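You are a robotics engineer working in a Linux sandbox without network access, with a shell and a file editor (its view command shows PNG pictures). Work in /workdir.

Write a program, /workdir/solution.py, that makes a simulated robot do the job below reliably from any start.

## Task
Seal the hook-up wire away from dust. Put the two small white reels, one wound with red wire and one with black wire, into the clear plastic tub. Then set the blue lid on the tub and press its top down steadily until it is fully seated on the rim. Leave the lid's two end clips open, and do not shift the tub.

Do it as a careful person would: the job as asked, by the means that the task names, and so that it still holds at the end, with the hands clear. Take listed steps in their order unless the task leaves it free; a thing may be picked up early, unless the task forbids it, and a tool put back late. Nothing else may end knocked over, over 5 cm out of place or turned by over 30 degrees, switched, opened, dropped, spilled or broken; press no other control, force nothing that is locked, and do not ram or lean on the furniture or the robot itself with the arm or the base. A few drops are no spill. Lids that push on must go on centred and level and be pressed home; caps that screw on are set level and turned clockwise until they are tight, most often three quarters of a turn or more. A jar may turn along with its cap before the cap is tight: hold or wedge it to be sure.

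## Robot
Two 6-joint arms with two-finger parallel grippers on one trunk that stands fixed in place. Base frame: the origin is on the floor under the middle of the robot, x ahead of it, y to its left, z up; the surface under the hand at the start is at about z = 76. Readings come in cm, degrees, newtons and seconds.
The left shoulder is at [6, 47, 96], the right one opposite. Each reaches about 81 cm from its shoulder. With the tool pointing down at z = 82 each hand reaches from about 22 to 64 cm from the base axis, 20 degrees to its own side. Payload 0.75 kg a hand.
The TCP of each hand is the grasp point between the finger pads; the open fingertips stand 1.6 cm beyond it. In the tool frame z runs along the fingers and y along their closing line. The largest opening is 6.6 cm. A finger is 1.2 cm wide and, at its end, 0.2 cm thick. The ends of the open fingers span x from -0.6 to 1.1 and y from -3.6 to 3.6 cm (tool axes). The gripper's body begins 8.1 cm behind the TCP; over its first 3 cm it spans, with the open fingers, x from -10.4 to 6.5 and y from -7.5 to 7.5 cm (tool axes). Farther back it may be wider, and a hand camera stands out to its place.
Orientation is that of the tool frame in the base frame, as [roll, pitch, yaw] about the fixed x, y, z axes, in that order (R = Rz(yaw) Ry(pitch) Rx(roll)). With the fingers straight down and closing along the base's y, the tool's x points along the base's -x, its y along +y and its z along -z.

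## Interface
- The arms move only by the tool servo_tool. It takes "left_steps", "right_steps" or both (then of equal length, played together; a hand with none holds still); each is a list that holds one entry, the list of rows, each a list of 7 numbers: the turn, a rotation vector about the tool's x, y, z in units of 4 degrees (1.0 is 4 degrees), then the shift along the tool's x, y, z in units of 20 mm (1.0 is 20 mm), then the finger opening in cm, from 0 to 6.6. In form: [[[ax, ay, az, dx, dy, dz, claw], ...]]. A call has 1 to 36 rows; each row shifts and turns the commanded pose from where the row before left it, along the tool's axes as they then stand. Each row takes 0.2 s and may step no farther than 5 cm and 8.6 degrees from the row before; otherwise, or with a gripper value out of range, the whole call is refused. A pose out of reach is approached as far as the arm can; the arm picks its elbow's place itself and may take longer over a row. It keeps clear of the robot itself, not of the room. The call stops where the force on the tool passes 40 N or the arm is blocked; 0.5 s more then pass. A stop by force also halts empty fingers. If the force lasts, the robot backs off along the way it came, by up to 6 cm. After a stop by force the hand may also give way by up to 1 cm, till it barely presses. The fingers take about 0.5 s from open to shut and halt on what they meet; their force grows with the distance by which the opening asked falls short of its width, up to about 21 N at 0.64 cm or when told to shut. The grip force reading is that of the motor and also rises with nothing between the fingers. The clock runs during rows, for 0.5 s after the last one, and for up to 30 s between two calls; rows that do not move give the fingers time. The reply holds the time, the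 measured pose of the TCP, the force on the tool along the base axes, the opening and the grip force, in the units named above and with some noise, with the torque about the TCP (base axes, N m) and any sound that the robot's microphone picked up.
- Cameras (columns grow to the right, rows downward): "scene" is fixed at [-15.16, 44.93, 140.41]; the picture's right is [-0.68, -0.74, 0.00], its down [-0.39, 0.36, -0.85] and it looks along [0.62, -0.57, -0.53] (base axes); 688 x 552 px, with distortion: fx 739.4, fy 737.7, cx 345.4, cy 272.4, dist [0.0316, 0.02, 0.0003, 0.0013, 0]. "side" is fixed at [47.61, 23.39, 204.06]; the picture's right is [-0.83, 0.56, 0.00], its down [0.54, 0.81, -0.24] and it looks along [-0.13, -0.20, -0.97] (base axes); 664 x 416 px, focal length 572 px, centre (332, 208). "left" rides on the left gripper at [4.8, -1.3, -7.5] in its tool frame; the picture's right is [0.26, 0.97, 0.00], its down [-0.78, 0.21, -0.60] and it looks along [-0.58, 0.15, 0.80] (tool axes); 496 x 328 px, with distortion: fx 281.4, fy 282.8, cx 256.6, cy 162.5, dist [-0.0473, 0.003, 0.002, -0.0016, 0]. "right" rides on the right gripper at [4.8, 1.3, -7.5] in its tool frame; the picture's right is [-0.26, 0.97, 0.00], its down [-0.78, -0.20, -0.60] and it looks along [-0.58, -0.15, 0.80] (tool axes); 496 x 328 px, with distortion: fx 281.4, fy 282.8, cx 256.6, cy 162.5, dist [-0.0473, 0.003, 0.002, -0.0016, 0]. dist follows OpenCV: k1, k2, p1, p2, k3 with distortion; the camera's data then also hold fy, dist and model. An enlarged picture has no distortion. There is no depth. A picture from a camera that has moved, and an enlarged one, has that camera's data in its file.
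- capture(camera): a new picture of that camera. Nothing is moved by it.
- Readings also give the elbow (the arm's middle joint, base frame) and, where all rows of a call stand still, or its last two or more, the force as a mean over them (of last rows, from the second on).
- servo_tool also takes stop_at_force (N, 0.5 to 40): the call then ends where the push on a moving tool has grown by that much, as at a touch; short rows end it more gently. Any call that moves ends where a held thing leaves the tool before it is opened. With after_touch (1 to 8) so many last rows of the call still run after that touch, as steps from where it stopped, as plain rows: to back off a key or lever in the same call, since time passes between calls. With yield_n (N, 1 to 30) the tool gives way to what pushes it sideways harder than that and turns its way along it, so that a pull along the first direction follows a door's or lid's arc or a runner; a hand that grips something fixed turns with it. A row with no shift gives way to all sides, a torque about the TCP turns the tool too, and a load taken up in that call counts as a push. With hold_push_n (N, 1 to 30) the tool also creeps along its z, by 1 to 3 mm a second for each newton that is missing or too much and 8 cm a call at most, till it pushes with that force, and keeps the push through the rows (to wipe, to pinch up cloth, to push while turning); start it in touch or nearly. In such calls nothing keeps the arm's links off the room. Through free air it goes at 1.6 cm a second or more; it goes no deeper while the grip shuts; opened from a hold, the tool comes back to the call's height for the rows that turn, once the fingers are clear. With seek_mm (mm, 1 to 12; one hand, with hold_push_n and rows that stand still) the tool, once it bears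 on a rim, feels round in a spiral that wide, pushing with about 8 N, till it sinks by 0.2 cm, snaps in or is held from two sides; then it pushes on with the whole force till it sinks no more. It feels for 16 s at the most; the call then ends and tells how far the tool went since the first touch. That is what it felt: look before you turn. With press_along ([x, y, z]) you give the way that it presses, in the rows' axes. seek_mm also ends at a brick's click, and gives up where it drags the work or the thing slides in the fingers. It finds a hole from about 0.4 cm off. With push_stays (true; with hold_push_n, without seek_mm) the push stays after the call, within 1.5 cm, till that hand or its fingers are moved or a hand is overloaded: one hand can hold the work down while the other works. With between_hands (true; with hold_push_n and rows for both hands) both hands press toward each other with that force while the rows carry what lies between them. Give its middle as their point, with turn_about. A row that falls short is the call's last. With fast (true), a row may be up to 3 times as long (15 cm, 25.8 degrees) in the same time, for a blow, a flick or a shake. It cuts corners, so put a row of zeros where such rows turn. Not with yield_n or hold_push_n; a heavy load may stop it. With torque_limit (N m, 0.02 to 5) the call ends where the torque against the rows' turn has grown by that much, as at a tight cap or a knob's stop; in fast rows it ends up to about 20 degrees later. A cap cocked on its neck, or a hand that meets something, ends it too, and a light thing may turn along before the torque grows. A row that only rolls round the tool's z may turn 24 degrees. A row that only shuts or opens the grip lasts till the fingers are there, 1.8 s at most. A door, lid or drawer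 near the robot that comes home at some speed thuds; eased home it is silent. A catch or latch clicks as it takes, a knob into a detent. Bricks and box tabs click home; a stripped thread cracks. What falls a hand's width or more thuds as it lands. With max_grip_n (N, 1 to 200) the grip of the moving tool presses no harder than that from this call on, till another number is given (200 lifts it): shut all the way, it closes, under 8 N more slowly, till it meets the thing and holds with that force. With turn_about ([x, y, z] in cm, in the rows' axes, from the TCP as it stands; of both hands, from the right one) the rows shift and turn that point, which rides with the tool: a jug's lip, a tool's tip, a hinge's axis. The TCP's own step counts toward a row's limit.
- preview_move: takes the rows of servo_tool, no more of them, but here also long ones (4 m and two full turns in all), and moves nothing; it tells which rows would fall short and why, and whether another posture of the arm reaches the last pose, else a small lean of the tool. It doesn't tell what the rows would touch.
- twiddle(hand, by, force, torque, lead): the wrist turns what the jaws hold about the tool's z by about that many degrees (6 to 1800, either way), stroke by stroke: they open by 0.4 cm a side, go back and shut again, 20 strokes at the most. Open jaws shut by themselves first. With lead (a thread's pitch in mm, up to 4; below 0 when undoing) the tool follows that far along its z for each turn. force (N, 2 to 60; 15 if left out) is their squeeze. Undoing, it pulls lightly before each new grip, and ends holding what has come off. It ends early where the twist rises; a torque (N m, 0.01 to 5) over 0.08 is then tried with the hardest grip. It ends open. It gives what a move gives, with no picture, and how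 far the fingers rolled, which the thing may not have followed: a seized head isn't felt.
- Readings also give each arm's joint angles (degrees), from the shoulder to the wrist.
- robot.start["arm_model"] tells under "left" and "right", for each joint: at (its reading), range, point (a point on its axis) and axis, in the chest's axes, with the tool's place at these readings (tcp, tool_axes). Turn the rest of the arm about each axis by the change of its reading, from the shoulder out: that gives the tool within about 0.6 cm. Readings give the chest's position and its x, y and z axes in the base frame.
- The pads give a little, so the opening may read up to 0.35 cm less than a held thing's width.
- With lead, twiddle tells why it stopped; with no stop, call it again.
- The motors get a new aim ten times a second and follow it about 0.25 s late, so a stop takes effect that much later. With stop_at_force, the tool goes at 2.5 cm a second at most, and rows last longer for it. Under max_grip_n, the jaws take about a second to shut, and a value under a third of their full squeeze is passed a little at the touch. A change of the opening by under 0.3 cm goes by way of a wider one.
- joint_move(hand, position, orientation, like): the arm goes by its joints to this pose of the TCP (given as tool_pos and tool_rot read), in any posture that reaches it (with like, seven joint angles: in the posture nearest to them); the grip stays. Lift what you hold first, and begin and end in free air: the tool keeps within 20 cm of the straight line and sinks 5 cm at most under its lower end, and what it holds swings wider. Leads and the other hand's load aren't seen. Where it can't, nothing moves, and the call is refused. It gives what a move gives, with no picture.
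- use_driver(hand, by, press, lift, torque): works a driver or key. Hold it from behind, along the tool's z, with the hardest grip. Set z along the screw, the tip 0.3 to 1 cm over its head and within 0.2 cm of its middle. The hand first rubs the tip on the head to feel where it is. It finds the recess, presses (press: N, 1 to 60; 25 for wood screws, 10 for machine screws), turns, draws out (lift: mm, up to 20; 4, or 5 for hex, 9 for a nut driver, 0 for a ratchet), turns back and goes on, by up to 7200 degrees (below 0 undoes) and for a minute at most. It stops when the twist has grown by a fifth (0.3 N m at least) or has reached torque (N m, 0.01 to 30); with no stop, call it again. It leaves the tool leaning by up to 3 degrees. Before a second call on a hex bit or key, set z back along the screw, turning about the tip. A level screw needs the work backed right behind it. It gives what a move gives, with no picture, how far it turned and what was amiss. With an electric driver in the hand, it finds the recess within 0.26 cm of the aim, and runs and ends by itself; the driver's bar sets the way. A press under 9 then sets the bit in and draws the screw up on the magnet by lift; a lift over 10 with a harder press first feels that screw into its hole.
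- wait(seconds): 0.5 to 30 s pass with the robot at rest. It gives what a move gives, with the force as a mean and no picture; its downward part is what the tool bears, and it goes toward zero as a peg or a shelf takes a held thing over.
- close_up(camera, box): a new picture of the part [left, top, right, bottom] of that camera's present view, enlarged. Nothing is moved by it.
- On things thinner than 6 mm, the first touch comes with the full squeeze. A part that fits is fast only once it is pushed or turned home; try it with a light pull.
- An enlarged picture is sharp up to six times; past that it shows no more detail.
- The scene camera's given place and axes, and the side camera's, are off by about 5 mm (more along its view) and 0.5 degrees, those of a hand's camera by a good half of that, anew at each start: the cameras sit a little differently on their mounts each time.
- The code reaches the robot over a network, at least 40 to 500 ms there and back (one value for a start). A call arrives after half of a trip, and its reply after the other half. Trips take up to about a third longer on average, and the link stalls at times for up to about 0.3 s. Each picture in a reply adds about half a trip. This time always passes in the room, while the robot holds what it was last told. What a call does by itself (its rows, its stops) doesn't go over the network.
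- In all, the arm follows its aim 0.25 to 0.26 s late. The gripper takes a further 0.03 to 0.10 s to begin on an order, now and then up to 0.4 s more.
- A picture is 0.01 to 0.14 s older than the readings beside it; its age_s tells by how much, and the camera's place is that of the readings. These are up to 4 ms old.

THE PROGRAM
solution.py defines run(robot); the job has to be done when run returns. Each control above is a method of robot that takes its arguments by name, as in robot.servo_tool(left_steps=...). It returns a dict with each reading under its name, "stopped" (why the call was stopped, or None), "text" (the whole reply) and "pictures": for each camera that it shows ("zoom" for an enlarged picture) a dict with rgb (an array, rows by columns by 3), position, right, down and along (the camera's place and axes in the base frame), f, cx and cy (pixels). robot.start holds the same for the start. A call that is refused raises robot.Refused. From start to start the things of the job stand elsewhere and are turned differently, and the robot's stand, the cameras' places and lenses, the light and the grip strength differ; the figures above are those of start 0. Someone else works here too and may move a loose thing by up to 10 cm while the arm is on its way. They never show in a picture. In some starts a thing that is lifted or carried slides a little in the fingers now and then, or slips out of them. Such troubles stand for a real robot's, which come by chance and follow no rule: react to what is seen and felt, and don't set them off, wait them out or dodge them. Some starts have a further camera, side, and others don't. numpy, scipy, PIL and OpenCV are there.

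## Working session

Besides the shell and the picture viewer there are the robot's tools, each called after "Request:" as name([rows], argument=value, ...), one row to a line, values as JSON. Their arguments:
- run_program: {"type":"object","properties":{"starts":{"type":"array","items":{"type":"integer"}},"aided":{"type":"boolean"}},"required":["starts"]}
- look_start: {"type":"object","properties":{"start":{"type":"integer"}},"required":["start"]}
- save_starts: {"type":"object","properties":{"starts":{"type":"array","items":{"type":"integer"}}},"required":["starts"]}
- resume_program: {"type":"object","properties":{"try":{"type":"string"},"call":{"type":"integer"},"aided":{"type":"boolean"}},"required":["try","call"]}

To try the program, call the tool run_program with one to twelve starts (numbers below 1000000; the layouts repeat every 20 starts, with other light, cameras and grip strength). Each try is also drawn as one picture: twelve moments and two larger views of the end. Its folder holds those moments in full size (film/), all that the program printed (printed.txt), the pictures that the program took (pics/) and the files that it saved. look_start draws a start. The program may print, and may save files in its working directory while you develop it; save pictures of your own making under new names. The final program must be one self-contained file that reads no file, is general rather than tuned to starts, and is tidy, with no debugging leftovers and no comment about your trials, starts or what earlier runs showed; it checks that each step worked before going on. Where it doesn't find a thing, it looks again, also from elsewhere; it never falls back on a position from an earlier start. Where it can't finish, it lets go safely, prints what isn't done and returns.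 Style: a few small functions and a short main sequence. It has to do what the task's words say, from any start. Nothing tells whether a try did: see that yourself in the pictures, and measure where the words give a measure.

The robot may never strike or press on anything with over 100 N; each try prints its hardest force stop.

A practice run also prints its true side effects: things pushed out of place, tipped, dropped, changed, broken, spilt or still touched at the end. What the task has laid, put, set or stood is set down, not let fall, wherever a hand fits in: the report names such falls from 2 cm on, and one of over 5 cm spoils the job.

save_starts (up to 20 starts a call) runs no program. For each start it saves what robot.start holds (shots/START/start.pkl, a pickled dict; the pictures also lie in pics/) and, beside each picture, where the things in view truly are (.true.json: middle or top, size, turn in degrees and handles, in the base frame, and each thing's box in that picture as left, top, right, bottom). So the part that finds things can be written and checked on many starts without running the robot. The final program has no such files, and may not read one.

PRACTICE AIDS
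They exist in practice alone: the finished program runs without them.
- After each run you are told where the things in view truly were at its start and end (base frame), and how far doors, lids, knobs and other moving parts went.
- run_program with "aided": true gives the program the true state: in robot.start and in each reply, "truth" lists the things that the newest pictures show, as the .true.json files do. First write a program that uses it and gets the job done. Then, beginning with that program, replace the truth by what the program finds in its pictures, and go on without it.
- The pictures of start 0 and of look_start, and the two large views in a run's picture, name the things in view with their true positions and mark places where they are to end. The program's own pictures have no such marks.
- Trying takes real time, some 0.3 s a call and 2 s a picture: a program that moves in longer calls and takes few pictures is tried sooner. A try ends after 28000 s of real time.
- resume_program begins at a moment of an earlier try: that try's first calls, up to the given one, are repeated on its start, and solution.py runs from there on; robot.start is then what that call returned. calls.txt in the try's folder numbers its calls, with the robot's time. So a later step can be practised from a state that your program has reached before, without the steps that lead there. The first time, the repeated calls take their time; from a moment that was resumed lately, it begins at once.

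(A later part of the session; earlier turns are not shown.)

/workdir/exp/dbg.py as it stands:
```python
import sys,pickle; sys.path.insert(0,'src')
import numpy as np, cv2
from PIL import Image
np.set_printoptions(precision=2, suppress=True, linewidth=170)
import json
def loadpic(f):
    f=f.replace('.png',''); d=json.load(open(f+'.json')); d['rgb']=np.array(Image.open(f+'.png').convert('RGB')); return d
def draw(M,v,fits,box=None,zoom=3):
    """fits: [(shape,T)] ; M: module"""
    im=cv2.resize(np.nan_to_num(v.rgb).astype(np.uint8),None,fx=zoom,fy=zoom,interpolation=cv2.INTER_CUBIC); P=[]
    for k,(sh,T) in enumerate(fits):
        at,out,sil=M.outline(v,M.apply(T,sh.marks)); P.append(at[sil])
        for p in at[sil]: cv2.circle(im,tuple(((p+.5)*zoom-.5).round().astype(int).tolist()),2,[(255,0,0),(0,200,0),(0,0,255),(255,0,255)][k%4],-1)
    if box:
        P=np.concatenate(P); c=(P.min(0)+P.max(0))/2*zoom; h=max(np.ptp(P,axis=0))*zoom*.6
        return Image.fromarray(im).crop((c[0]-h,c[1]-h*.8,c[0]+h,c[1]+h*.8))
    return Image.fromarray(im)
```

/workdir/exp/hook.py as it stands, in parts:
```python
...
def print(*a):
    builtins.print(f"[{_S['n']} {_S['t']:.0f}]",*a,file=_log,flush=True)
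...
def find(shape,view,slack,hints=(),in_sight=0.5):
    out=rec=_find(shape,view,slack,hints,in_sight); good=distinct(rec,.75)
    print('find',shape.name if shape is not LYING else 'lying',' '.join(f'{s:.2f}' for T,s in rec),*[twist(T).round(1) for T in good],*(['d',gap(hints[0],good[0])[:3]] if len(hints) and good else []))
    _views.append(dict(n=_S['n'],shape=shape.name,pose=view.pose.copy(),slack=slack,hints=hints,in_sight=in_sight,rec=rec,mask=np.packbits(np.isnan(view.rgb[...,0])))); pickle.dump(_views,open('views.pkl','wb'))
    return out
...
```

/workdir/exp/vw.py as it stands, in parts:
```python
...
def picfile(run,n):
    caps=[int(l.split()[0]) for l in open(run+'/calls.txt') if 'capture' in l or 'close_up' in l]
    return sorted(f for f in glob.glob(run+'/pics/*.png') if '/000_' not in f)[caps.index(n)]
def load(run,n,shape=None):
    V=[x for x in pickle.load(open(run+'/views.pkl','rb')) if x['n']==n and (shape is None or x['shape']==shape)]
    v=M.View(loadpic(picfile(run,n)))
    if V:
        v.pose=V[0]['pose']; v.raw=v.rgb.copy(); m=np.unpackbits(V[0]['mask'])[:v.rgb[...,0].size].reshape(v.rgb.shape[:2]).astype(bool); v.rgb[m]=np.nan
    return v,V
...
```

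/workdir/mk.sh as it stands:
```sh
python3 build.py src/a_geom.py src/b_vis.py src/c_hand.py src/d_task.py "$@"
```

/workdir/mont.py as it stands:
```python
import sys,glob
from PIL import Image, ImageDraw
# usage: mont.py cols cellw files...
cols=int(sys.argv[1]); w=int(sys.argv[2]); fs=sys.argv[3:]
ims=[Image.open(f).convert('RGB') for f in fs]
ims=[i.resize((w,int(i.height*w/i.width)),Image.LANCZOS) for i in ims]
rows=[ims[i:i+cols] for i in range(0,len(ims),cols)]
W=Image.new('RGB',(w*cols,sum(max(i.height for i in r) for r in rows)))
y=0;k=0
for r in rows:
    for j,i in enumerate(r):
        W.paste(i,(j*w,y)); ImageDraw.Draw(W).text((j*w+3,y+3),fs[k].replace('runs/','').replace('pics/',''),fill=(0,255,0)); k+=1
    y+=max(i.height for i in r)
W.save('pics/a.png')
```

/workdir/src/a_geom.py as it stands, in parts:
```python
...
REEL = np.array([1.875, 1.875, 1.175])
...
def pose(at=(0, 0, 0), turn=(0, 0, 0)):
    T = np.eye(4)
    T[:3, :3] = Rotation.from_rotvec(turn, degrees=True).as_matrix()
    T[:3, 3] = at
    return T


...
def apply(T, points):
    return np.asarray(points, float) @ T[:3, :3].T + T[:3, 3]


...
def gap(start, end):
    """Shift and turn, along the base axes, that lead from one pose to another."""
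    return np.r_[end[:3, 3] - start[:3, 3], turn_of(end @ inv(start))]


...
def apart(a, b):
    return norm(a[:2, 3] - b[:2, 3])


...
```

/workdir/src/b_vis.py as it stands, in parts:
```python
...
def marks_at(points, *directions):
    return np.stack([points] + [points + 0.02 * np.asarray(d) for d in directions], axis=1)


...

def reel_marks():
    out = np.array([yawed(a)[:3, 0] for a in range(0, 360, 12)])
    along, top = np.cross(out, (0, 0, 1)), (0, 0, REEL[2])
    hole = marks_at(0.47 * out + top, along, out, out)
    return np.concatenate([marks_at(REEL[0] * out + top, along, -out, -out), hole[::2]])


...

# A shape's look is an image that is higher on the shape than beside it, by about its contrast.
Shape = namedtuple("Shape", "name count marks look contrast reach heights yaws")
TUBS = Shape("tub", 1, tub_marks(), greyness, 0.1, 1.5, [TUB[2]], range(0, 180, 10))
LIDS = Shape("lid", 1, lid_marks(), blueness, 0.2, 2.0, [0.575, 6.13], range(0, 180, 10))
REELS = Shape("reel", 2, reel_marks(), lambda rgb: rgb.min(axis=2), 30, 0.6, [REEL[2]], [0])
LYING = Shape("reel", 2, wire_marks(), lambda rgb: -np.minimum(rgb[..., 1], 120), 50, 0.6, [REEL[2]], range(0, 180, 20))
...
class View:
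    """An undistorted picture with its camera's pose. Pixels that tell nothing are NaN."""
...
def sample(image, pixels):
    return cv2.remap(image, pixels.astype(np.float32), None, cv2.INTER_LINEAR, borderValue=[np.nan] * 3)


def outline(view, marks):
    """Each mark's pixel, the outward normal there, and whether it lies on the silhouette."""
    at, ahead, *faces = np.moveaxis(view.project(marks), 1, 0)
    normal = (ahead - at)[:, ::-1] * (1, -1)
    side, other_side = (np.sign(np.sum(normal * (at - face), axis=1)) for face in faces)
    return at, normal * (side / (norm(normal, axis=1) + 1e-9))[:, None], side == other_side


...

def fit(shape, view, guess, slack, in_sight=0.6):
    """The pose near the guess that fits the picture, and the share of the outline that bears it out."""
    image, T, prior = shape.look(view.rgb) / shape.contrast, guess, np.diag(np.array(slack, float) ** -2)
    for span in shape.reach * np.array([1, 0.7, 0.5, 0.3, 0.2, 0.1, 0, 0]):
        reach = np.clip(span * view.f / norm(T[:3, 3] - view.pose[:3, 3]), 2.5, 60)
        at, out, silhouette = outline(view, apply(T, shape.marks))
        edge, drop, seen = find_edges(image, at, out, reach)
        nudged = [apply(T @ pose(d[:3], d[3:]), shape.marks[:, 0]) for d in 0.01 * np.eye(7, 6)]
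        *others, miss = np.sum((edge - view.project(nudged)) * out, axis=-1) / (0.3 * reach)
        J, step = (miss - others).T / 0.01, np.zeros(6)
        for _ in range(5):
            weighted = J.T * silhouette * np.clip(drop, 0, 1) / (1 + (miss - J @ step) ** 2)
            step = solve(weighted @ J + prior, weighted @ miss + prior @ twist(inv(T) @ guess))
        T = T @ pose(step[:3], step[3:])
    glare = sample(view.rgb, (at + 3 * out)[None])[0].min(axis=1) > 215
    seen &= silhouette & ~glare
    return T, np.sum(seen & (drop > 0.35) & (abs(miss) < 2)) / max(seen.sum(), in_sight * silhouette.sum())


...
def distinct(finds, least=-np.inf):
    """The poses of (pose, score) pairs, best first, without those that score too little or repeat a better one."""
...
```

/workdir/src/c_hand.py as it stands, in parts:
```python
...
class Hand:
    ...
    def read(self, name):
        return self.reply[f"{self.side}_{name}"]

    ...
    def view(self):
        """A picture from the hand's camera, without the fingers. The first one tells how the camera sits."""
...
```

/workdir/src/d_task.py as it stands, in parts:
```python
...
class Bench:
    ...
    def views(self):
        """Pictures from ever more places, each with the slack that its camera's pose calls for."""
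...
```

Request:
run_program(starts=[708,711,712,713,714,715,716,717,718,719])

```text
start 708: the program ran to its end; ended at 239 s after 126 calls; force stops 0; side effects: none; picture: runs/033_start708/film.png
truly, at the start (base frame, cm): red wire reel middle [68.3, 44.4, 77.2], turned -48.0 degrees; spares tub middle [61.3, 59.5, 79.0], turned 134.0 degrees; black wire reel middle [45.3, 76.2, 77.2], turned 83.0 degrees; tub lid middle [47.4, 54.4, 76.3], turned -45.0 degrees; left lid clip middle [40.7, 61.2, 76.7], turned to 99.9 degrees (shut 0.0, open 100.0); right lid clip middle [54.1, 47.7, 76.7], turned to 99.9 degrees (shut 0.0, open 100.0)
truly, at the end (base frame, cm): red wire reel middle [64.6, 56.1, 77.4], turned -33.0 degrees; spares tub middle [61.7, 59.6, 79.0], turned 134.0 degrees; black wire reel middle [59.8, 60.5, 77.4], turned 87.0 degrees; left lid clip middle [55.1, 66.4, 82.3], turned to 100.0 degrees (shut 0.0, open 100.0)
truly, parts that move: left lid clip turns from 0 (shut) to 100 (open) degrees: 99.9 at the start, 98 to 100 on the way, 100 at the end; right lid clip turns from 0 (shut) to 100 (open) degrees: 99.9 at the start, 99.9 to 100 on the way, 100 at the end; transmitter bind button slides from 0 (shut) to 2 (open) mm: -0 at the start, -0 to -0 on the way, -0 at the end; yaw stick turns from -26 (shut) to 26 (open) degrees: 0 at the start, 0 to 0 on the way, 0 at the end; transmitter power switch turns from -22 (shut) to 22 (open) degrees: -22 at the start, -22 to -22 on the way, -22 at the end; red arming switch turns from -22 (shut) to 22 (open) degrees: -22 at the start, -22 to -22 on the way, -22 at the end; throttle stick turns from -26 (shut) to 26 (open) degrees: -26 at the start, -26 to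 -26 on the way, -26 at the end; fourth motor turns from 0 (shut) to 360 (open) degrees: 0 at the start, 0 to 0 on the way, 0 at the end

start 711: the program ran to its end; ended at 261 s after 150 calls; force stops 0; side effects: none; picture: runs/033_start711/film.png
truly, at the start (base frame, cm): red wire reel middle [34.3, -17.9, 77.2], turned -63.0 degrees; spares tub middle [47.3, -9.4, 79.0], turned 77.0 degrees; black wire reel middle [47.4, 10.5, 77.2], turned -114.0 degrees; right lid clip middle [32.0, -14.5, 76.7], turned to 99.9 degrees (shut 0.0, open 100.0); left lid clip middle [32.0, 4.5, 76.7], turned to 99.9 degrees (shut 0.0, open 100.0); tub lid middle [32.0, -5.0, 76.3], turned -90.0 degrees; sponge middle [57.5, -7.5, 76.9]; steel washer middle [60.5, -43.4, 77.5], turned -90.0 degrees; steel washer middle [63.7, -41.8, 77.5], turned -90.0 degrees; steel parts dish middle [62.5, -44.0, 78.1], turned -90.0 degrees; steel washer middle [61.7, -46.4, 77.5], turned -90.0 degrees; green power board middle [70.0, -10.0, 76.2], turned -84.0 degrees; transmitter bind button middle [62.4, 5.7, 80.2], slid to -0.0 (shut 0.0, open 0.2); flux remover spray trigger middle [74.2, -43.8, 91.0], turned to -0.0 degrees (shut 0.0, open 20.0); fourth propeller nut middle [55.5, 32.8, 86.9], turned -90.0 degrees; soldering iron middle [78.8, -25.5, 80.4], turned -90.0 degrees
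truly, at the end (base frame, cm): red wire reel middle [47.3, -10.4, 77.4], turned -175.0 degrees; spares tub middle [47.4, -8.8, 79.0], turned 78.0 degrees; black wire reel middle [48.5, -3.8, 77.4], turned -115.0 degrees; right lid clip middle [45.4, -18.1, 82.3], turned to 100.0 degrees (shut 0.0, open 100.0); fourth propeller nut middle [55.5, 32.8, 86.9], turned -90.0 degrees; fourth motor middle [55.5, 32.8, 83.4], turned to 0.0 degrees (shut 0.0, open 360.0); tub lid middle [47.4, -8.8, 82.0], turned -102.0 degrees; steel washer middle [60.5, -43.4, 77.5], turned -90.0 degrees; steel washer middle [61.7, -46.4, 77.5], turned -90.0 degrees; steel parts dish middle [62.5, -44.0, 78.1], turned -90.0 degrees; steel washer middle [63.7, -41.8, 77.5], turned -90.0 degrees
truly, parts that move: right lid clip turns from 0 (shut) to 100 (open) degrees: 99.9 at the start, 98 to 100 on the way, 100 at the end; left lid clip turns from 0 (shut) to 100 (open) degrees: 99.9 at the start, 99.9 to 100 on the way, 100 at the end; transmitter bind button slides from 0 (shut) to 2 (open) mm: -0 at the start, -0 to -0 on the way, -0 at the end; flux remover spray trigger turns from 0 (shut) to 20 (open) degrees: -0 at the start, -0 to -0 on the way, -0 at the end; fourth motor turns from 0 (shut) to 360 (open) degrees: 0 at the start, 0 to 0 on the way, 0 at the end; red arming switch turns from -22 (shut) to 22 (open) degrees: -22 at the start, -22 to -22 on the way, -22 at the end; yaw stick turns from -26 (shut) to 26 (open) degrees: 0 at the start, 0 to 0 on the way, 0 at the end; transmitter power switch turns from -22 (shut) to 22 (open) degrees: -22 at the start, -22 to -22 on the way, -22 at the end

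start 712: the program ran to its end; ended at 280 s after 164 calls; force stops 0; side effects: none; picture: runs/033_start712/film.png
truly, at the start (base frame, cm): red wire reel middle [38.2, -18.6, 77.2], turned -150.0 degrees; spares tub middle [45.0, 5.0, 79.0], turned -90.0 degrees; black wire reel middle [42.1, 16.8, 77.2], turned -5.0 degrees; right lid clip middle [32.0, -4.5, 76.7], turned to 99.9 degrees (shut 0.0, open 100.0); tub lid middle [32.0, 5.0, 76.3], turned -90.0 degrees; left lid clip middle [32.0, 14.5, 76.7], turned to 99.9 degrees (shut 0.0, open 100.0); sponge middle [57.5, 2.5, 76.9]; fourth propeller nut middle [55.5, 42.8, 86.9], turned -90.0 degrees; fourth motor middle [55.5, 42.8, 83.4], turned to 0.0 degrees (shut 0.0, open 360.0); transmitter bind button middle [62.4, 15.7, 80.2], slid to -0.0 (shut 0.0, open 0.2); steel parts dish middle [62.5, -34.0, 78.1], turned -90.0 degrees; red arming switch middle [63.6, 27.9, 81.4], turned to -22.0 degrees (shut -22.0, open 22.0)
truly, at the end (base frame, cm): red wire reel middle [47.3, -18.6, 77.2], turned -113.0 degrees; spares tub middle [45.0, 5.0, 79.0], turned -90.0 degrees; black wire reel middle [42.1, 16.8, 77.2], turned -5.0 degrees; fourth propeller nut middle [55.5, 42.8, 86.9], turned -90.0 degrees; fourth motor middle [55.5, 42.8, 83.4], turned to 0.0 degrees (shut 0.0, open 360.0); left lid clip middle [32.0, 14.5, 76.7], turned to 99.9 degrees (shut 0.0, open 100.0); right lid clip middle [32.0, -4.5, 76.7], turned to 99.9 degrees (shut 0.0, open 100.0); tub lid middle [32.0, 5.0, 76.3], turned -90.0 degrees; steel parts dish middle [62.5, -34.0, 78.1], turned -90.0 degrees; red arming switch middle [63.6, 27.9, 81.4], turned to -22.0 degrees (shut -22.0, open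 22.0)
truly, parts that move: right lid clip turns from 0 (shut) to 100 (open) degrees: 99.9 at the start, 99.9 to 99.9 on the way, 99.9 at the end; left lid clip turns from 0 (shut) to 100 (open) degrees: 99.9 at the start, 99.9 to 99.9 on the way, 99.9 at the end; fourth motor turns from 0 (shut) to 360 (open) degrees: 0 at the start, 0 to 0 on the way, 0 at the end; transmitter bind button slides from 0 (shut) to 2 (open) mm: -0 at the start, -0 to -0 on the way, -0 at the end; red arming switch turns from -22 (shut) to 22 (open) degrees: -22 at the start, -22 to -22 on the way, -22 at the end; yaw stick turns from -26 (shut) to 26 (open) degrees: 0 at the start, 0 to 0 on the way, 0 at the end; transmitter power switch turns from -22 (shut) to 22 (open) degrees: -22 at the start, -22 to -22 on the way, -22 at the end; flux remover spray trigger turns from 0 (shut) to 20 (open) degrees: -0 at the start, -0 to -0 on the way, -0 at the end
stow_reels: the reel is not where it was
stow_reels: stopped in row 11 (right hand): the held thing left the tool; the commanded pose is now the measured one
stow_reels: the reel is not where it was
stow_reels: the reel is not where it was
stow_reels: the reel is not where it was
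stow_reels: the reel is not where it was
stow_reels: the reel is not where it was
stow_reels: the reel is not where it was
stow_reels: the reel is not where it was
stow_reels: the reel is not where it was
Not done: the reels are not both in the tub, and the lid is not on.

start 713: the program ran to its end; ended at 340 s after 169 calls; force stops 0; side effects: none; picture: runs/033_start713/film.png
truly, at the start (base frame, cm): red wire reel middle [35.8, -14.5, 77.2], turned 49.0 degrees; spares tub middle [48.2, 7.2, 79.0], turned -95.0 degrees; black wire reel middle [43.0, 22.3, 77.2], turned -80.0 degrees; right lid clip middle [37.0, 0.5, 76.7], turned to 99.9 degrees (shut 0.0, open 100.0); tub lid middle [37.0, 10.0, 76.3], turned -90.0 degrees; left lid clip middle [37.0, 19.5, 76.7], turned to 99.9 degrees (shut 0.0, open 100.0)
truly, at the end (base frame, cm): red wire reel middle [49.0, 8.2, 77.4], turned 54.0 degrees; spares tub middle [48.5, 6.9, 79.0], turned -94.0 degrees; black wire reel middle [50.0, 2.3, 77.4], turned 17.0 degrees; left lid clip middle [49.1, 16.3, 82.3], turned to 100.0 degrees (shut 0.0, open 100.0); fourth motor middle [60.5, 47.8, 83.4], turned to 0.0 degrees (shut 0.0, open 360.0); tub lid middle [48.5, 6.8, 81.9], turned -94.0 degrees; right lid clip middle [47.8, -2.7, 82.3], turned to 100.0 degrees (shut 0.0, open 100.0)
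truly, parts that move: right lid clip turns from 0 (shut) to 100 (open) degrees: 99.9 at the start, 99.9 to 100 on the way, 100 at the end; left lid clip turns from 0 (shut) to 100 (open) degrees: 99.9 at the start, 98 to 100 on the way, 100 at the end; fourth motor turns from 0 (shut) to 360 (open) degrees: 0 at the start, 0 to 0 on the way, 0 at the end; transmitter bind button slides from 0 (shut) to 2 (open) mm: -0 at the start, -0 to -0 on the way, -0 at the end; yaw stick turns from -26 (shut) to 26 (open) degrees: 0 at the start, 0 to 0 on the way, 0 at the end; throttle stick turns from -26 (shut) to 26 (open) degrees: -26 at the start, -26 to -26 on the way, -26 at the end; flux remover spray trigger turns from 0 (shut) to 20 (open) degrees: -0 at the start, -0 to -0 on the way, -0 at the end; red arming switch turns from -22 (shut) to 22 (open) degrees: -22 at the start, -22 to -22 on the way, -22 at the end
stow_reels: the reel is not where it was

start 714: the program ran to its end; ended at 324 s after 152 calls; force stops 0; side effects: none; picture: runs/033_start714/film.png
truly, at the start (base frame, cm): red wire reel middle [41.0, -15.6, 77.2], turned -107.0 degrees; spares tub middle [52.0, -6.2, 79.0], turned 96.0 degrees; black wire reel middle [51.4, 16.8, 77.2], turned 146.0 degrees; left lid clip middle [37.0, 9.5, 76.7], turned to 99.9 degrees (shut 0.0, open 100.0); right lid clip middle [37.0, -9.5, 76.7], turned to 99.9 degrees (shut 0.0, open 100.0); tub lid middle [37.0, 0.0, 76.3], turned -90.0 degrees; sponge middle [62.5, -2.5, 76.9]; transmitter bind button middle [67.4, 10.7, 80.2], slid to -0.0 (shut 0.0, open 0.2); red arming switch middle [68.6, 22.9, 81.4], turned to -22.0 degrees (shut -22.0, open 22.0); yaw stick middle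 [73.1, 10.9, 82.3], turned to 0.0 degrees (shut -26.0, open 26.0); transmitter power switch middle [73.3, 15.9, 81.4], turned to -22.0 degrees (shut -22.0, open 22.0); throttle stick middle [73.1, 21.0, 81.9], turned to -26.0 degrees (shut -26.0, open 26.0); radio transmitter middle [76.9, 15.4, 78.3], turned -98.0 degrees
truly, at the end (base frame, cm): red wire reel middle [54.2, -7.2, 77.4], turned -125.0 degrees; spares tub middle [51.9, -5.6, 79.0], turned 97.0 degrees; black wire reel middle [52.5, 0.1, 77.4], turned 149.0 degrees; fourth propeller nut middle [60.5, 37.8, 86.9], turned -90.0 degrees; fourth motor middle [60.5, 37.8, 83.4], turned to 0.0 degrees (shut 0.0, open 360.0); right lid clip middle [53.0, -15.1, 82.3], turned to 100.0 degrees (shut 0.0, open 100.0)
truly, parts that move: left lid clip turns from 0 (shut) to 100 (open) degrees: 99.9 at the start, 99.9 to 100 on the way, 100 at the end; right lid clip turns from 0 (shut) to 100 (open) degrees: 99.9 at the start, 98 to 100 on the way, 100 at the end; transmitter bind button slides from 0 (shut) to 2 (open) mm: -0 at the start, -0 to -0 on the way, -0 at the end; red arming switch turns from -22 (shut) to 22 (open) degrees: -22 at the start, -22 to -22 on the way, -22 at the end; yaw stick turns from -26 (shut) to 26 (open) degrees: 0 at the start, 0 to 0 on the way, 0 at the end; transmitter power switch turns from -22 (shut) to 22 (open) degrees: -22 at the start, -22 to -22 on the way, -22 at the end; throttle stick turns from -26 (shut) to 26 (open) degrees: -26 at the start, -26 to -26 on the way, -26 at the end; flux remover spray trigger turns from 0 (shut) to 20 (open) degrees: -0 at the start, -0 to -0 on the way, -0 at the end

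start 715: the program ran to its end; ended at 298 s after 174 calls; force stops 0; side effects: none; picture: runs/033_start715/film.png
truly, at the start (base frame, cm): red wire reel middle [42.5, -20.6, 77.2], turned 117.0 degrees; spares tub middle [45.3, 10.2, 79.0], turned -105.0 degrees; black wire reel middle [32.4, 16.1, 77.2], turned -60.0 degrees; right lid clip middle [32.0, -9.5, 76.7], turned to 99.9 degrees (shut 0.0, open 100.0); tub lid middle [32.0, 0.0, 76.3], turned -90.0 degrees; left lid clip middle [32.0, 9.5, 76.7], turned to 99.9 degrees (shut 0.0, open 100.0); sponge middle [57.5, -2.5, 76.9]; fourth propeller nut middle [55.5, 37.8, 86.9], turned -90.0 degrees; transmitter bind button middle [62.4, 10.7, 80.2], slid to -0.0 (shut 0.0, open 0.2)
truly, at the end (base frame, cm): red wire reel middle [44.6, 6.6, 77.4], turned 67.0 degrees; spares tub middle [45.2, 10.0, 79.0], turned -105.0 degrees; black wire reel middle [47.4, 13.2, 77.4], turned -10.0 degrees; fourth propeller nut middle [55.5, 37.8, 86.9], turned -90.0 degrees; left lid clip middle [47.7, 19.1, 82.3], turned to 100.0 degrees (shut 0.0, open 100.0); fourth motor middle [55.5, 37.8, 83.4], turned to 0.0 degrees (shut 0.0, open 360.0); tub lid middle [45.2, 10.0, 81.9], turned -105.0 degrees; red arming switch middle [63.6, 22.9, 81.4], turned to -22.0 degrees (shut -22.0, open 22.0); steel parts dish middle [62.5, -39.0, 78.1], turned -90.0 degrees; right lid clip middle [42.7, 0.8, 82.3], turned to 100.0 degrees (shut 0.0, open 100.0)
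truly, parts that move: right lid clip turns from 0 (shut) to 100 (open) degrees: 99.9 at the start, 99.9 to 100 on the way, 100 at the end; left lid clip turns from 0 (shut) to 100 (open) degrees: 99.9 at the start, 98 to 100 on the way, 100 at the end; transmitter bind button slides from 0 (shut) to 2 (open) mm: -0 at the start, -0 to -0 on the way, -0 at the end; fourth motor turns from 0 (shut) to 360 (open) degrees: 0 at the start, 0 to 0 on the way, 0 at the end; red arming switch turns from -22 (shut) to 22 (open) degrees: -22 at the start, -22 to -22 on the way, -22 at the end; yaw stick turns from -26 (shut) to 26 (open) degrees: 0 at the start, 0 to 0 on the way, 0 at the end; transmitter power switch turns from -22 (shut) to 22 (open) degrees: -22 at the start, -22 to -22 on the way, -22 at the end; throttle stick turns from -26 (shut) to 26 (open) degrees: -26 at the start, -26 to -26 on the way, -26 at the end
close_tub: stopped in row 10 (left hand): the held thing left the tool; the commanded pose is now the measured one

start 716: the program ran to its end; ended at 250 s after 149 calls; force stops 0; side effects: none; picture: runs/033_start716/film.png
truly, at the start (base frame, cm): red wire reel middle [46.3, -19.0, 77.2], turned -109.0 degrees; spares tub middle [44.2, 8.5, 79.0], turned 76.0 degrees; black wire reel middle [32.2, 18.4, 77.2], turned 152.0 degrees; right lid clip middle [32.0, -4.5, 76.7], turned to 99.9 degrees (shut 0.0, open 100.0); tub lid middle [32.0, 5.0, 76.3], turned -90.0 degrees; left lid clip middle [32.0, 14.5, 76.7], turned to 99.9 degrees (shut 0.0, open 100.0); fourth propeller nut middle [55.5, 42.8, 86.9], turned -90.0 degrees; fourth motor middle [55.5, 42.8, 83.4], turned to 0.0 degrees (shut 0.0, open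 360.0); sponge middle [57.5, 2.5, 76.9]; red arming switch middle [63.6, 27.9, 81.4], turned to -22.0 degrees (shut -22.0, open 22.0); transmitter bind button middle [62.4, 15.7, 80.2], slid to -0.0 (shut 0.0, open 0.2); throttle stick middle [68.1, 26.0, 81.9], turned to -26.0 degrees (shut -26.0, open 26.0); yaw stick middle [68.1, 15.9, 82.3], turned to 0.0 degrees (shut -26.0, open 26.0); transmitter power switch middle [68.3, 21.0, 81.4], turned to -22.0 degrees (shut -22.0, open 22.0); radio transmitter middle [71.9, 20.5, 78.3], turned -98.0 degrees
truly, at the end (base frame, cm): red wire reel middle [44.0, 10.2, 77.4], turned -119.0 degrees; spares tub middle [44.1, 8.3, 79.0], turned 76.0 degrees; black wire reel middle [43.1, 4.8, 77.4], turned -133.0 degrees; fourth propeller nut middle [55.5, 42.8, 86.9], turned -90.0 degrees; left lid clip middle [46.4, 17.4, 82.3], turned to 100.0 degrees (shut 0.0, open 100.0); fourth motor middle [55.5, 42.8, 83.4], turned to 0.0 degrees (shut 0.0, open 360.0); tub lid middle [44.1, 8.3, 82.0], turned -104.0 degrees; red arming switch middle [63.6, 27.9, 81.4], turned to -22.0 degrees (shut -22.0, open 22.0); right lid clip middle [41.7, -0.9, 82.3], turned to 100.0 degrees (shut 0.0, open 100.0); steel parts dish middle [62.5, -34.0, 78.1], turned -90.0 degrees
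truly, parts that move: right lid clip turns from 0 (shut) to 100 (open) degrees: 99.9 at the start, 99.9 to 100 on the way, 100 at the end; left lid clip turns from 0 (shut) to 100 (open) degrees: 99.9 at the start, 98 to 100 on the way, 100 at the end; fourth motor turns from 0 (shut) to 360 (open) degrees: 0 at the start, 0 to 0 on the way, 0 at the end; red arming switch turns from -22 (shut) to 22 (open) degrees: -22 at the start, -22 to -22 on the way, -22 at the end; transmitter bind button slides from 0 (shut) to 2 (open) mm: -0 at the start, -0 to -0 on the way, -0 at the end; throttle stick turns from -26 (shut) to 26 (open) degrees: -26 at the start, -26 to -26 on the way, -26 at the end; yaw stick turns from -26 (shut) to 26 (open) degrees: 0 at the start, 0 to 0 on the way, 0 at the end; transmitter power switch turns from -22 (shut) to 22 (open) degrees: -22 at the start, -22 to -22 on the way, -22 at the end

start 717: the program ran to its end; ended at 313 s after 181 calls; force stops 0; side effects: none; picture: runs/033_start717/film.png
truly, at the start (base frame, cm): red wire reel middle [42.2, -18.4, 77.2], turned -99.0 degrees; spares tub middle [45.0, 5.0, 79.0], turned -90.0 degrees; black wire reel middle [34.4, 17.9, 77.2], turned -171.0 degrees; right lid clip middle [32.0, -4.5, 76.7], turned to 99.9 degrees (shut 0.0, open 100.0); left lid clip middle [32.0, 14.5, 76.7], turned to 99.9 degrees (shut 0.0, open 100.0); tub lid middle [32.0, 5.0, 76.3], turned -90.0 degrees; transmitter bind button middle [62.4, 15.7, 80.2], slid to -0.0 (shut 0.0, open 0.2); fourth propeller nut middle [55.5, 42.8, 86.9], turned -90.0 degrees; red arming switch middle [63.6, 27.9, 81.4], turned to -22.0 degrees (shut -22.0, open 22.0); fourth motor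 middle [55.5, 42.8, 83.4], turned to 0.0 degrees (shut 0.0, open 360.0); yaw stick middle [68.1, 15.9, 82.3], turned to 0.0 degrees (shut -26.0, open 26.0); transmitter power switch middle [68.3, 20.9, 81.4], turned to -22.0 degrees (shut -22.0, open 22.0); throttle stick middle [68.1, 26.0, 81.9], turned to -26.0 degrees (shut -26.0, open 26.0); sponge middle [57.5, 2.5, 76.9]; radio transmitter middle [71.9, 20.4, 78.3], turned -98.0 degrees; green power board middle [70.0, 0.0, 76.2], turned -84.0 degrees
truly, at the end (base frame, cm): red wire reel middle [46.5, 5.7, 77.4], turned -82.0 degrees; spares tub middle [45.0, 4.9, 79.0], turned -90.0 degrees; black wire reel middle [46.7, -0.4, 77.4], turned -87.0 degrees; fourth propeller nut middle [55.5, 42.8, 86.9], turned -90.0 degrees; left lid clip middle [44.8, 14.3, 82.3], turned to 100.0 degrees (shut 0.0, open 100.0); fourth motor middle [55.5, 42.8, 83.4], turned to 0.0 degrees (shut 0.0, open 360.0); tub lid middle [44.9, 4.9, 81.9], turned -90.0 degrees; right lid clip middle [45.0, -4.6, 82.3], turned to 100.0 degrees (shut 0.0, open 100.0); red arming switch middle [63.6, 27.9, 81.4], turned to -22.0 degrees (shut -22.0, open 22.0); steel parts dish middle [62.5, -34.0, 78.1], turned -90.0 degrees
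truly, parts that move: right lid clip turns from 0 (shut) to 100 (open) degrees: 99.9 at the start, 99.9 to 100 on the way, 100 at the end; left lid clip turns from 0 (shut) to 100 (open) degrees: 99.9 at the start, 98 to 100 on the way, 100 at the end; transmitter bind button slides from 0 (shut) to 2 (open) mm: -0 at the start, -0 to -0 on the way, -0 at the end; red arming switch turns from -22 (shut) to 22 (open) degrees: -22 at the start, -22 to -22 on the way, -22 at the end; fourth motor turns from 0 (shut) to 360 (open) degrees: 0 at the start, 0 to 0 on the way, 0 at the end; yaw stick turns from -26 (shut) to 26 (open) degrees: 0 at the start, 0 to 0 on the way, 0 at the end; transmitter power switch turns from -22 (shut) to 22 (open) degrees: -22 at the start, -22 to -22 on the way, -22 at the end; throttle stick turns from -26 (shut) to 26 (open) degrees: -26 at the start, -26 to -26 on the way, -26 at the end
stow_reels: the reel is not where it was

start 718: the program ran to its end; ended at 240 s after 124 calls; force stops 0; side effects: none; picture: runs/033_start718/film.png
truly, at the start (base frame, cm): red wire reel middle [36.9, -14.0, 77.2], turned 94.0 degrees; spares tub middle [47.2, 4.9, 79.0], turned -78.0 degrees; black wire reel middle [34.9, 17.7, 77.2], turned -48.0 degrees; right lid clip middle [32.0, -4.5, 76.7], turned to 99.9 degrees (shut 0.0, open 100.0); tub lid middle [32.0, 5.0, 76.3], turned -90.0 degrees; left lid clip middle [32.0, 14.5, 76.7], turned to 99.9 degrees (shut 0.0, open 100.0); sponge middle [57.5, 2.5, 76.9]; transmitter bind button middle [62.4, 15.7, 80.2], slid to -0.0 (shut 0.0, open 0.2)
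truly, at the end (base frame, cm): red wire reel middle [48.1, 5.2, 77.4], turned 167.0 degrees; spares tub middle [47.3, 4.7, 79.0], turned -77.0 degrees; black wire reel middle [50.1, 0.0, 77.4], turned 68.0 degrees; fourth propeller nut middle [55.5, 42.8, 86.9], turned -90.0 degrees; fourth motor middle [55.5, 42.8, 83.4], turned to 0.0 degrees (shut 0.0, open 360.0); left lid clip middle [45.3, 13.9, 82.3], turned to 100.0 degrees (shut 0.0, open 100.0); red arming switch middle [63.6, 27.9, 81.4], turned to -22.0 degrees (shut -22.0, open 22.0); tub lid middle [47.3, 4.6, 81.9], turned -78.0 degrees; right lid clip middle [49.3, -4.6, 82.3], turned to 100.0 degrees (shut 0.0, open 100.0); steel parts dish middle [62.5, -34.0, 78.1], turned -90.0 degrees
truly, parts that move: right lid clip turns from 0 (shut) to 100 (open) degrees: 99.9 at the start, 99.9 to 100 on the way, 100 at the end; left lid clip turns from 0 (shut) to 100 (open) degrees: 99.9 at the start, 98.1 to 100 on the way, 100 at the end; transmitter bind button slides from 0 (shut) to 2 (open) mm: -0 at the start, -0 to -0 on the way, -0 at the end; fourth motor turns from 0 (shut) to 360 (open) degrees: 0 at the start, 0 to 0 on the way, 0 at the end; red arming switch turns from -22 (shut) to 22 (open) degrees: -22 at the start, -22 to -22 on the way, -22 at the end; yaw stick turns from -26 (shut) to 26 (open) degrees: 0 at the start, 0 to 0 on the way, 0 at the end; transmitter power switch turns from -22 (shut) to 22 (open) degrees: -22 at the start, -22 to -22 on the way, -22 at the end; throttle stick turns from -26 (shut) to 26 (open) degrees: -26 at the start, -26 to -26 on the way, -26 at the end

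start 719: the program ran to its end; ended at 284 s after 152 calls; force stops 0; side effects: none; picture: runs/033_start719/film.png
truly, at the start (base frame, cm): red wire reel middle [37.6, -17.2, 77.2], turned 85.0 degrees; spares tub middle [46.4, -5.2, 79.0], turned 89.0 degrees; black wire reel middle [46.1, 7.1, 77.2], turned -168.0 degrees; right lid clip middle [32.0, -14.5, 76.7], turned to 99.9 degrees (shut 0.0, open 100.0); left lid clip middle [32.0, 4.5, 76.7], turned to 99.9 degrees (shut 0.0, open 100.0); tub lid middle [32.0, -5.0, 76.3], turned -90.0 degrees; sponge middle [57.5, -7.5, 76.9]; steel parts dish middle [62.5, -44.0, 78.1], turned -90.0 degrees; flux remover spray trigger middle [74.2, -43.8, 91.0], turned to -0.0 degrees (shut 0.0, open 20.0); fourth propeller nut middle [55.5, 32.8, 86.9], turned -90.0 degrees; green power board middle [70.0, -10.0, 76.2], turned -84.0 degrees; transmitter bind button middle [62.4, 5.7, 80.2], slid to -0.0 (shut 0.0, open 0.2); soldering iron middle [78.8, -25.5, 80.4], turned -90.0 degrees; fourth motor middle [55.5, 32.8, 83.4], turned to 0.0 degrees (shut 0.0, open 360.0); yaw stick middle [68.1, 5.9, 82.3], turned to 0.0 degrees (shut -26.0, open 26.0)
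truly, at the end (base frame, cm): red wire reel middle [46.6, -0.1, 77.4], turned 65.0 degrees; spares tub middle [46.5, -4.9, 79.0], turned 90.0 degrees; black wire reel middle [47.6, -6.4, 77.4], turned -127.0 degrees; fourth propeller nut middle [55.5, 32.8, 86.9], turned -90.0 degrees; fourth motor middle [55.5, 32.8, 83.4], turned to 0.0 degrees (shut 0.0, open 360.0); right lid clip middle [46.4, -14.4, 82.3], turned to 100.0 degrees (shut 0.0, open 100.0); left lid clip middle [46.7, 4.5, 82.3], turned to 100.0 degrees (shut 0.0, open 100.0); radio module middle [61.9, 49.5, 84.4], turned -40.0 degrees; tub lid middle [46.5, -4.9, 82.0], turned -91.0 degrees; steel washer middle [61.7, -46.4, 77.5], turned -90.0 degrees; steel parts dish middle [62.5, -44.0, 78.1], turned -90.0 degrees
truly, parts that move: right lid clip turns from 0 (shut) to 100 (open) degrees: 99.9 at the start, 98.1 to 100 on the way, 100 at the end; left lid clip turns from 0 (shut) to 100 (open) degrees: 99.9 at the start, 99.9 to 100 on the way, 100 at the end; flux remover spray trigger turns from 0 (shut) to 20 (open) degrees: -0 at the start, -0 to -0 on the way, -0 at the end; transmitter bind button slides from 0 (shut) to 2 (open) mm: -0 at the start, -0 to -0 on the way, -0 at the end; fourth motor turns from 0 (shut) to 360 (open) degrees: 0 at the start, 0 to 0 on the way, 0 at the end; yaw stick turns from -26 (shut) to 26 (open) degrees: 0 at the start, 0 to 0 on the way, 0 at the end; red arming switch turns from -22 (shut) to 22 (open) degrees: -22 at the start, -22 to -22 on the way, -22 at the end; transmitter power switch turns from -22 (shut) to 22 (open) degrees: -22 at the start, -22 to -22 on the way, -22 at the end
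```

```bash
cd /workdir; P=runs/033_start712/pics; ls $P | grep png | sed 's/.png//' | tr '\n' ' '; python3 mont.py 2 600 $(ls $P/*_scene.png | tail -1) $(ls $P/*_right.png | tail -2) $(ls $P/*_left.png | tail -1)
```

```text
000_left 000_right 000_scene 000_side 004_scene 005_scene 006_scene 009_right 013_right 014_right 019_right 024_scene 025_scene 026_scene 029_right 031_right 032_right 037_right 046_right 051_scene 052_scene 053_scene 056_right 058_right 059_right 064_right 070_scene 071_scene 072_scene 075_right 077_right 080_right 084_right 089_scene 090_scene 091_scene 093_right 096_right 098_right 102_right 107_scene 108_scene 109_scene 111_right 114_right 115_right 119_right 124_scene 125_scene 126_scene 128_right 131_right 132_right 136_right 141_scene 142_scene 143_scene 145_right 147_right 150_right 154_right 159_scene 160_scene 161_scene 163_right 165_right 167_right 172_right 176_scene 177_scene 178_scene 180_right 182_right 183_right 188_right 
```

View /workdir/pics/a.png

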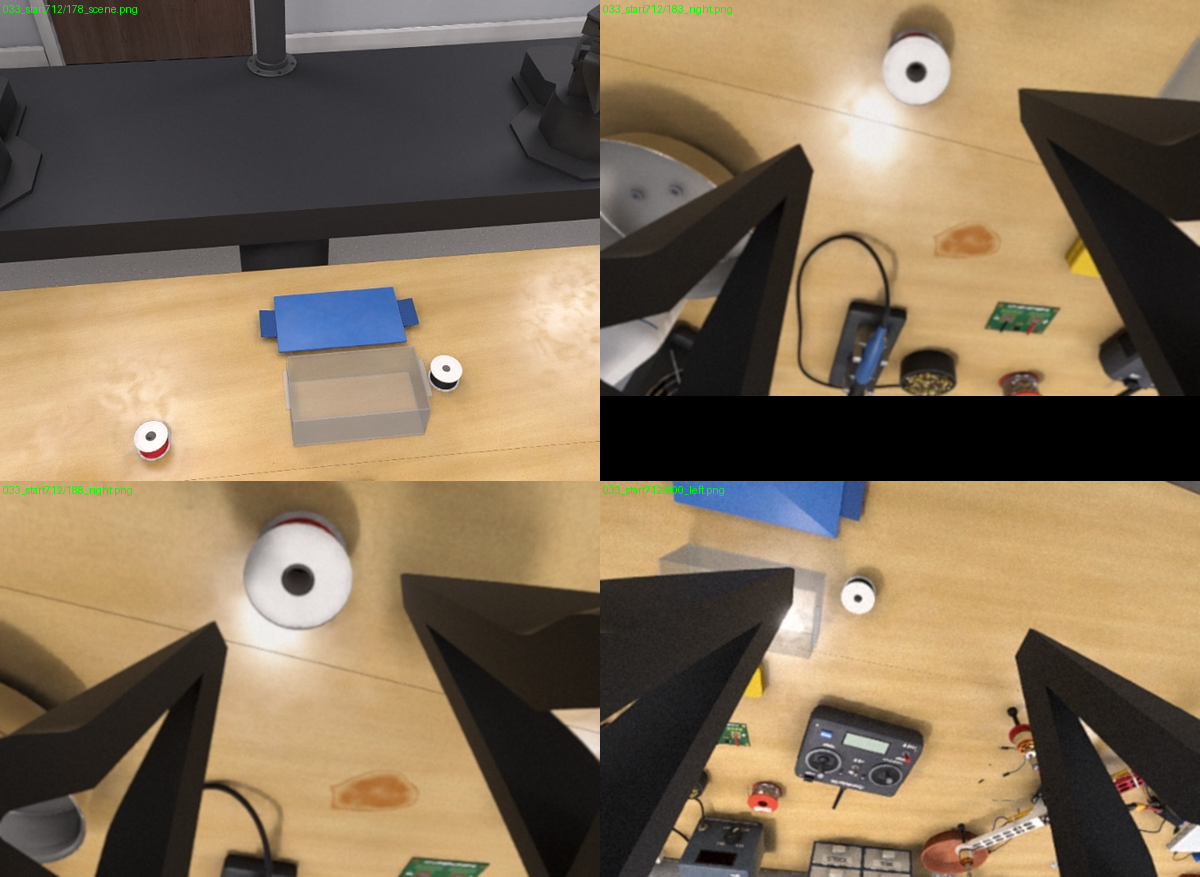

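```bash
cd /workdir && cat > exp/r712.py <<'E'
from dbg import *
import d_task as M
P='runs/033_start712/pics/'
for n in ('019','037','064','084','102','183','188'):
    v=M.View(loadpic(P+n+'_right.png'))
    r=sorted(M.find(M.REELS,v,M.LEVEL,[M.pose((47.3,-18.6,77.2))]),key=lambda x:-x[1])
    print(n,[(float(round(s,2)),T[:3,3].round(1)) for T,s in r[:2]])
T=r[0][0]; at,out,sil=M.outline(v,M.apply(T,M.REELS.marks))
for k in range(0,30,2): print(at[k].round(), M.sample(v.rgb,(at-4*out)[None])[0][k].round(), M.sample(v.rgb,(at+0*out)[None])[0][k].round(), M.sample(v.rgb,(at+4*out)[None])[0][k].round())
draw(M,v,[(M.REELS,T)],box=1,zoom=4).save('pics/a.png')
E
python3 exp/r712.py
```

```text
019 [(0.82, array([ 43.3, -19.9,  76.8])), (0.2, array([49.4, -0.2, 77.3]))]
037 [(0.87, array([ 43.2, -19.9,  77.1])), (0.16, array([ 64.5, -25.8,  75.3]))]
064 [(0.73, array([ 47.2, -19.3,  76.7])), (0.64, array([ 47.2, -19.3,  76.7]))]
084 [(0.67, array([ 47.1, -19.3,  76.8])), (0.67, array([ 47.1, -19.3,  76.8]))]
102 [(0.67, array([ 47.2, -19.2,  76.8])), (0.65, array([ 47.2, -19.2,  76.8]))]
183 [(0.93, array([ 46.8, -19.3,  76.7])), (0.93, array([ 46.8, -19.3,  76.7]))]
188 [(0.69, array([ 47.1, -19.3,  76.7])), (0.69, array([ 47.1, -19.3,  76.7]))]
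[236. 119.] [230. 225. 222.] [195. 190. 186.] [234. 231. 228.]
[253. 121.] [222. 216. 214.] [179. 170. 166.] [227. 209. 189.]
[269. 115.] [228. 222. 218.] [187. 178. 171.] [188. 161. 129.]
[282. 104.] [229. 223. 220.] [195. 183. 173.] [179. 148. 107.]
[289.  89.] [220. 214. 213.] [201. 184. 170.] [186. 155. 109.]
[290.  71.] [224. 218. 216.] [194. 179. 159.] [182. 153. 108.]
[283.  53.] [214. 207. 204.] [156. 148. 144.] [108.  92.  72.]
[268.  40.] [203. 196. 192.] [138.  99.  94.] [117.  91.  89.]
[249.  34.] [207. 202. 197.] [124.  93.  88.] [85. 42. 42.]
[230.  37.] [199. 194. 192.] [152. 134. 132.] [91. 80. 78.]
[214.  48.] [150. 144. 143.] [133. 127. 122.] [133. 113.  88.]
[205.  64.] [148. 144. 142.] [139. 130. 125.] [190. 168. 144.]
[203.  82.] [191. 186. 182.] [169. 165. 161.] [200. 180. 158.]
[209.  99.] [223. 218. 215.] [209. 203. 201.] [229. 221. 213.]
[221. 112.] [227. 221. 218.] [205. 198. 196.] [232. 228. 226.]
```

View /workdir/pics/a.png

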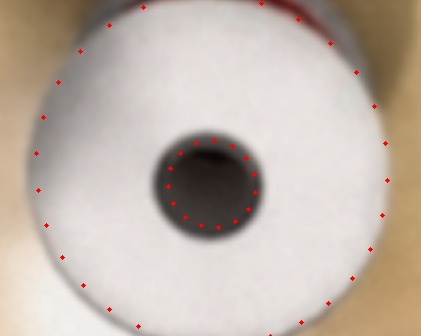

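```bash
cd /workdir; cat > exp/r712b.py <<'E'
from dbg import *
import d_task as M
P='runs/033_start712/pics/'; ims=[]
for n in ('019','037','046','064'):
    v=M.View(loadpic(P+n+'_right.png'))
    g=[M.pose((47.3,-18.6,77.2)),M.pose(M.apply(v.pose,(0,-1,10)))]
    T,s=max(M.find(M.REELS,v,M.LEVEL,g),key=lambda x:x[1])
    ims.append(np.array(draw(M,v,[(M.REELS,T)],box=1,zoom=4).resize((300,240))))
Image.fromarray(np.hstack(ims)).save('pics/a.png')
E
python3 exp/r712b.py
```

```text
(no output)
```

View /workdir/pics/a.png

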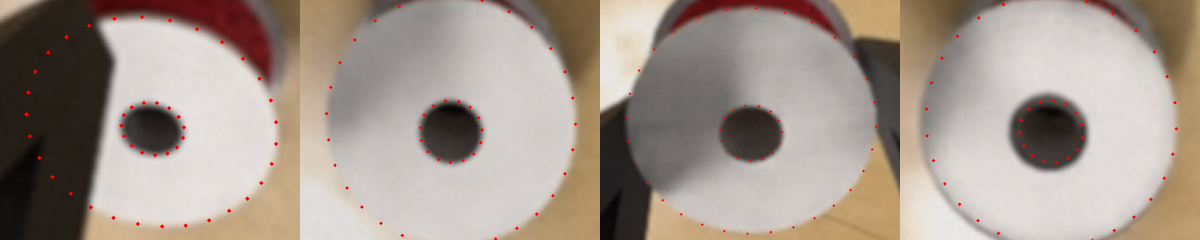

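```bash
cd /workdir && python3 - <<'E'
p='src/b_vis.py'
s=open(p).read()
s=s.replace('''def reel_marks():
''','''def reel_marks():
    """The upper flange and its hole, which is a little wider in one flange than in the other."""
''').replace("marks_at(0.47 * out + top","marks_at(0.52 * out + top")
s=s.replace('''by about its contrast.
Shape = namedtuple("Shape", "name count marks look contrast reach heights yaws")''','''by about its contrast.
# Its edges are sought within its reach at first, and within its leeway at last.
Shape = namedtuple("Shape", "name count marks look contrast reach heights yaws leeway", defaults=[0])''')
s=s.replace("30, 0.6, [REEL[2]], [0])","30, 0.6, [REEL[2]], [0], 0.18)")
s=s.replace("reach = np.clip(span * view.f","reach = np.clip(max(span, shape.leeway) * view.f")
open(p,'w').write(s)
E
python3 exp/r712.py | head -7; cat > exp/rr.py <<'E'
from vw import *
from multiprocessing import Pool
def job(run):
    out=[]
    for x in pickle.load(open(run+'/views.pkl','rb')):
        if x['shape']=='reel' and x['slack']==M.LEVEL:
            v=M.View(loadpic(picfile(run,x['n']))); v.pose=x['pose']; m=np.unpackbits(x['mask'])[:v.rgb[...,0].size].reshape(v.rgb.shape[:2]).astype(bool); v.rgb[m]=np.nan
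            new=M.find(M.REELS,v,x['slack'],x['hints'],x['in_sight']); T,s=max(x['rec'],key=lambda r:r[1])
            if s<.7: continue
            U,u=max((r for r in new if M.apart(r[0],T)<1),key=lambda r:r[1]); good=M.distinct(x['rec'],.7)
            f=lambda R:max([0]+[q for W,q in R if all(M.apart(W,G)>3 for G in good)])
            out.append([s,u,f(x['rec']),f(new),*M.gap(T,U)[:3]])
    return out
with Pool(8) as p: A=np.array(sum(p.map(job,sorted(glob.glob('runs/024_*')+glob.glob('runs/03[0-2]_*'))),[]))
print(len(A),'old new falseold falsenew dx dy dz'); print(np.percentile(A,[0,5,50,95,100],axis=0))
E
python3 exp/rr.py
```

```text
019 [(0.82, array([ 43.3, -19.9,  76.8])), (0.2, array([49.4, -0.2, 77.2]))]
037 [(0.87, array([ 43.3, -19.9,  77. ])), (0.36, array([ 63.8, -16.8,  76.5]))]
064 [(0.96, array([ 47.2, -19.3,  76.7])), (0.96, array([ 47.2, -19.3,  76.7]))]
084 [(1.0, array([ 47.1, -19.3,  76.8])), (1.0, array([ 47.1, -19.3,  76.8]))]
102 [(1.0, array([ 47.2, -19.2,  76.8])), (1.0, array([ 47.2, -19.2,  76.8]))]
183 [(1.0, array([ 46.8, -19.3,  76.8])), (1.0, array([ 46.8, -19.3,  76.8]))]
188 [(0.91, array([ 47.1, -19.3,  76.7])), (0.91, array([ 47.1, -19.3,  76.7]))]
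164 old new falseold falsenew dx dy dz
[[ 0.82  0.82  0.13  0.13 -0.03 -0.05 -0.19]
 [ 0.96  0.92  0.23  0.25 -0.01 -0.01 -0.06]
 [ 1.    1.    0.49  0.49  0.    0.   -0.02]
 [ 1.    1.    0.66  0.67  0.04  0.02  0.01]
 [ 1.    1.    0.7   0.71  0.15  0.35  0.11]]
```

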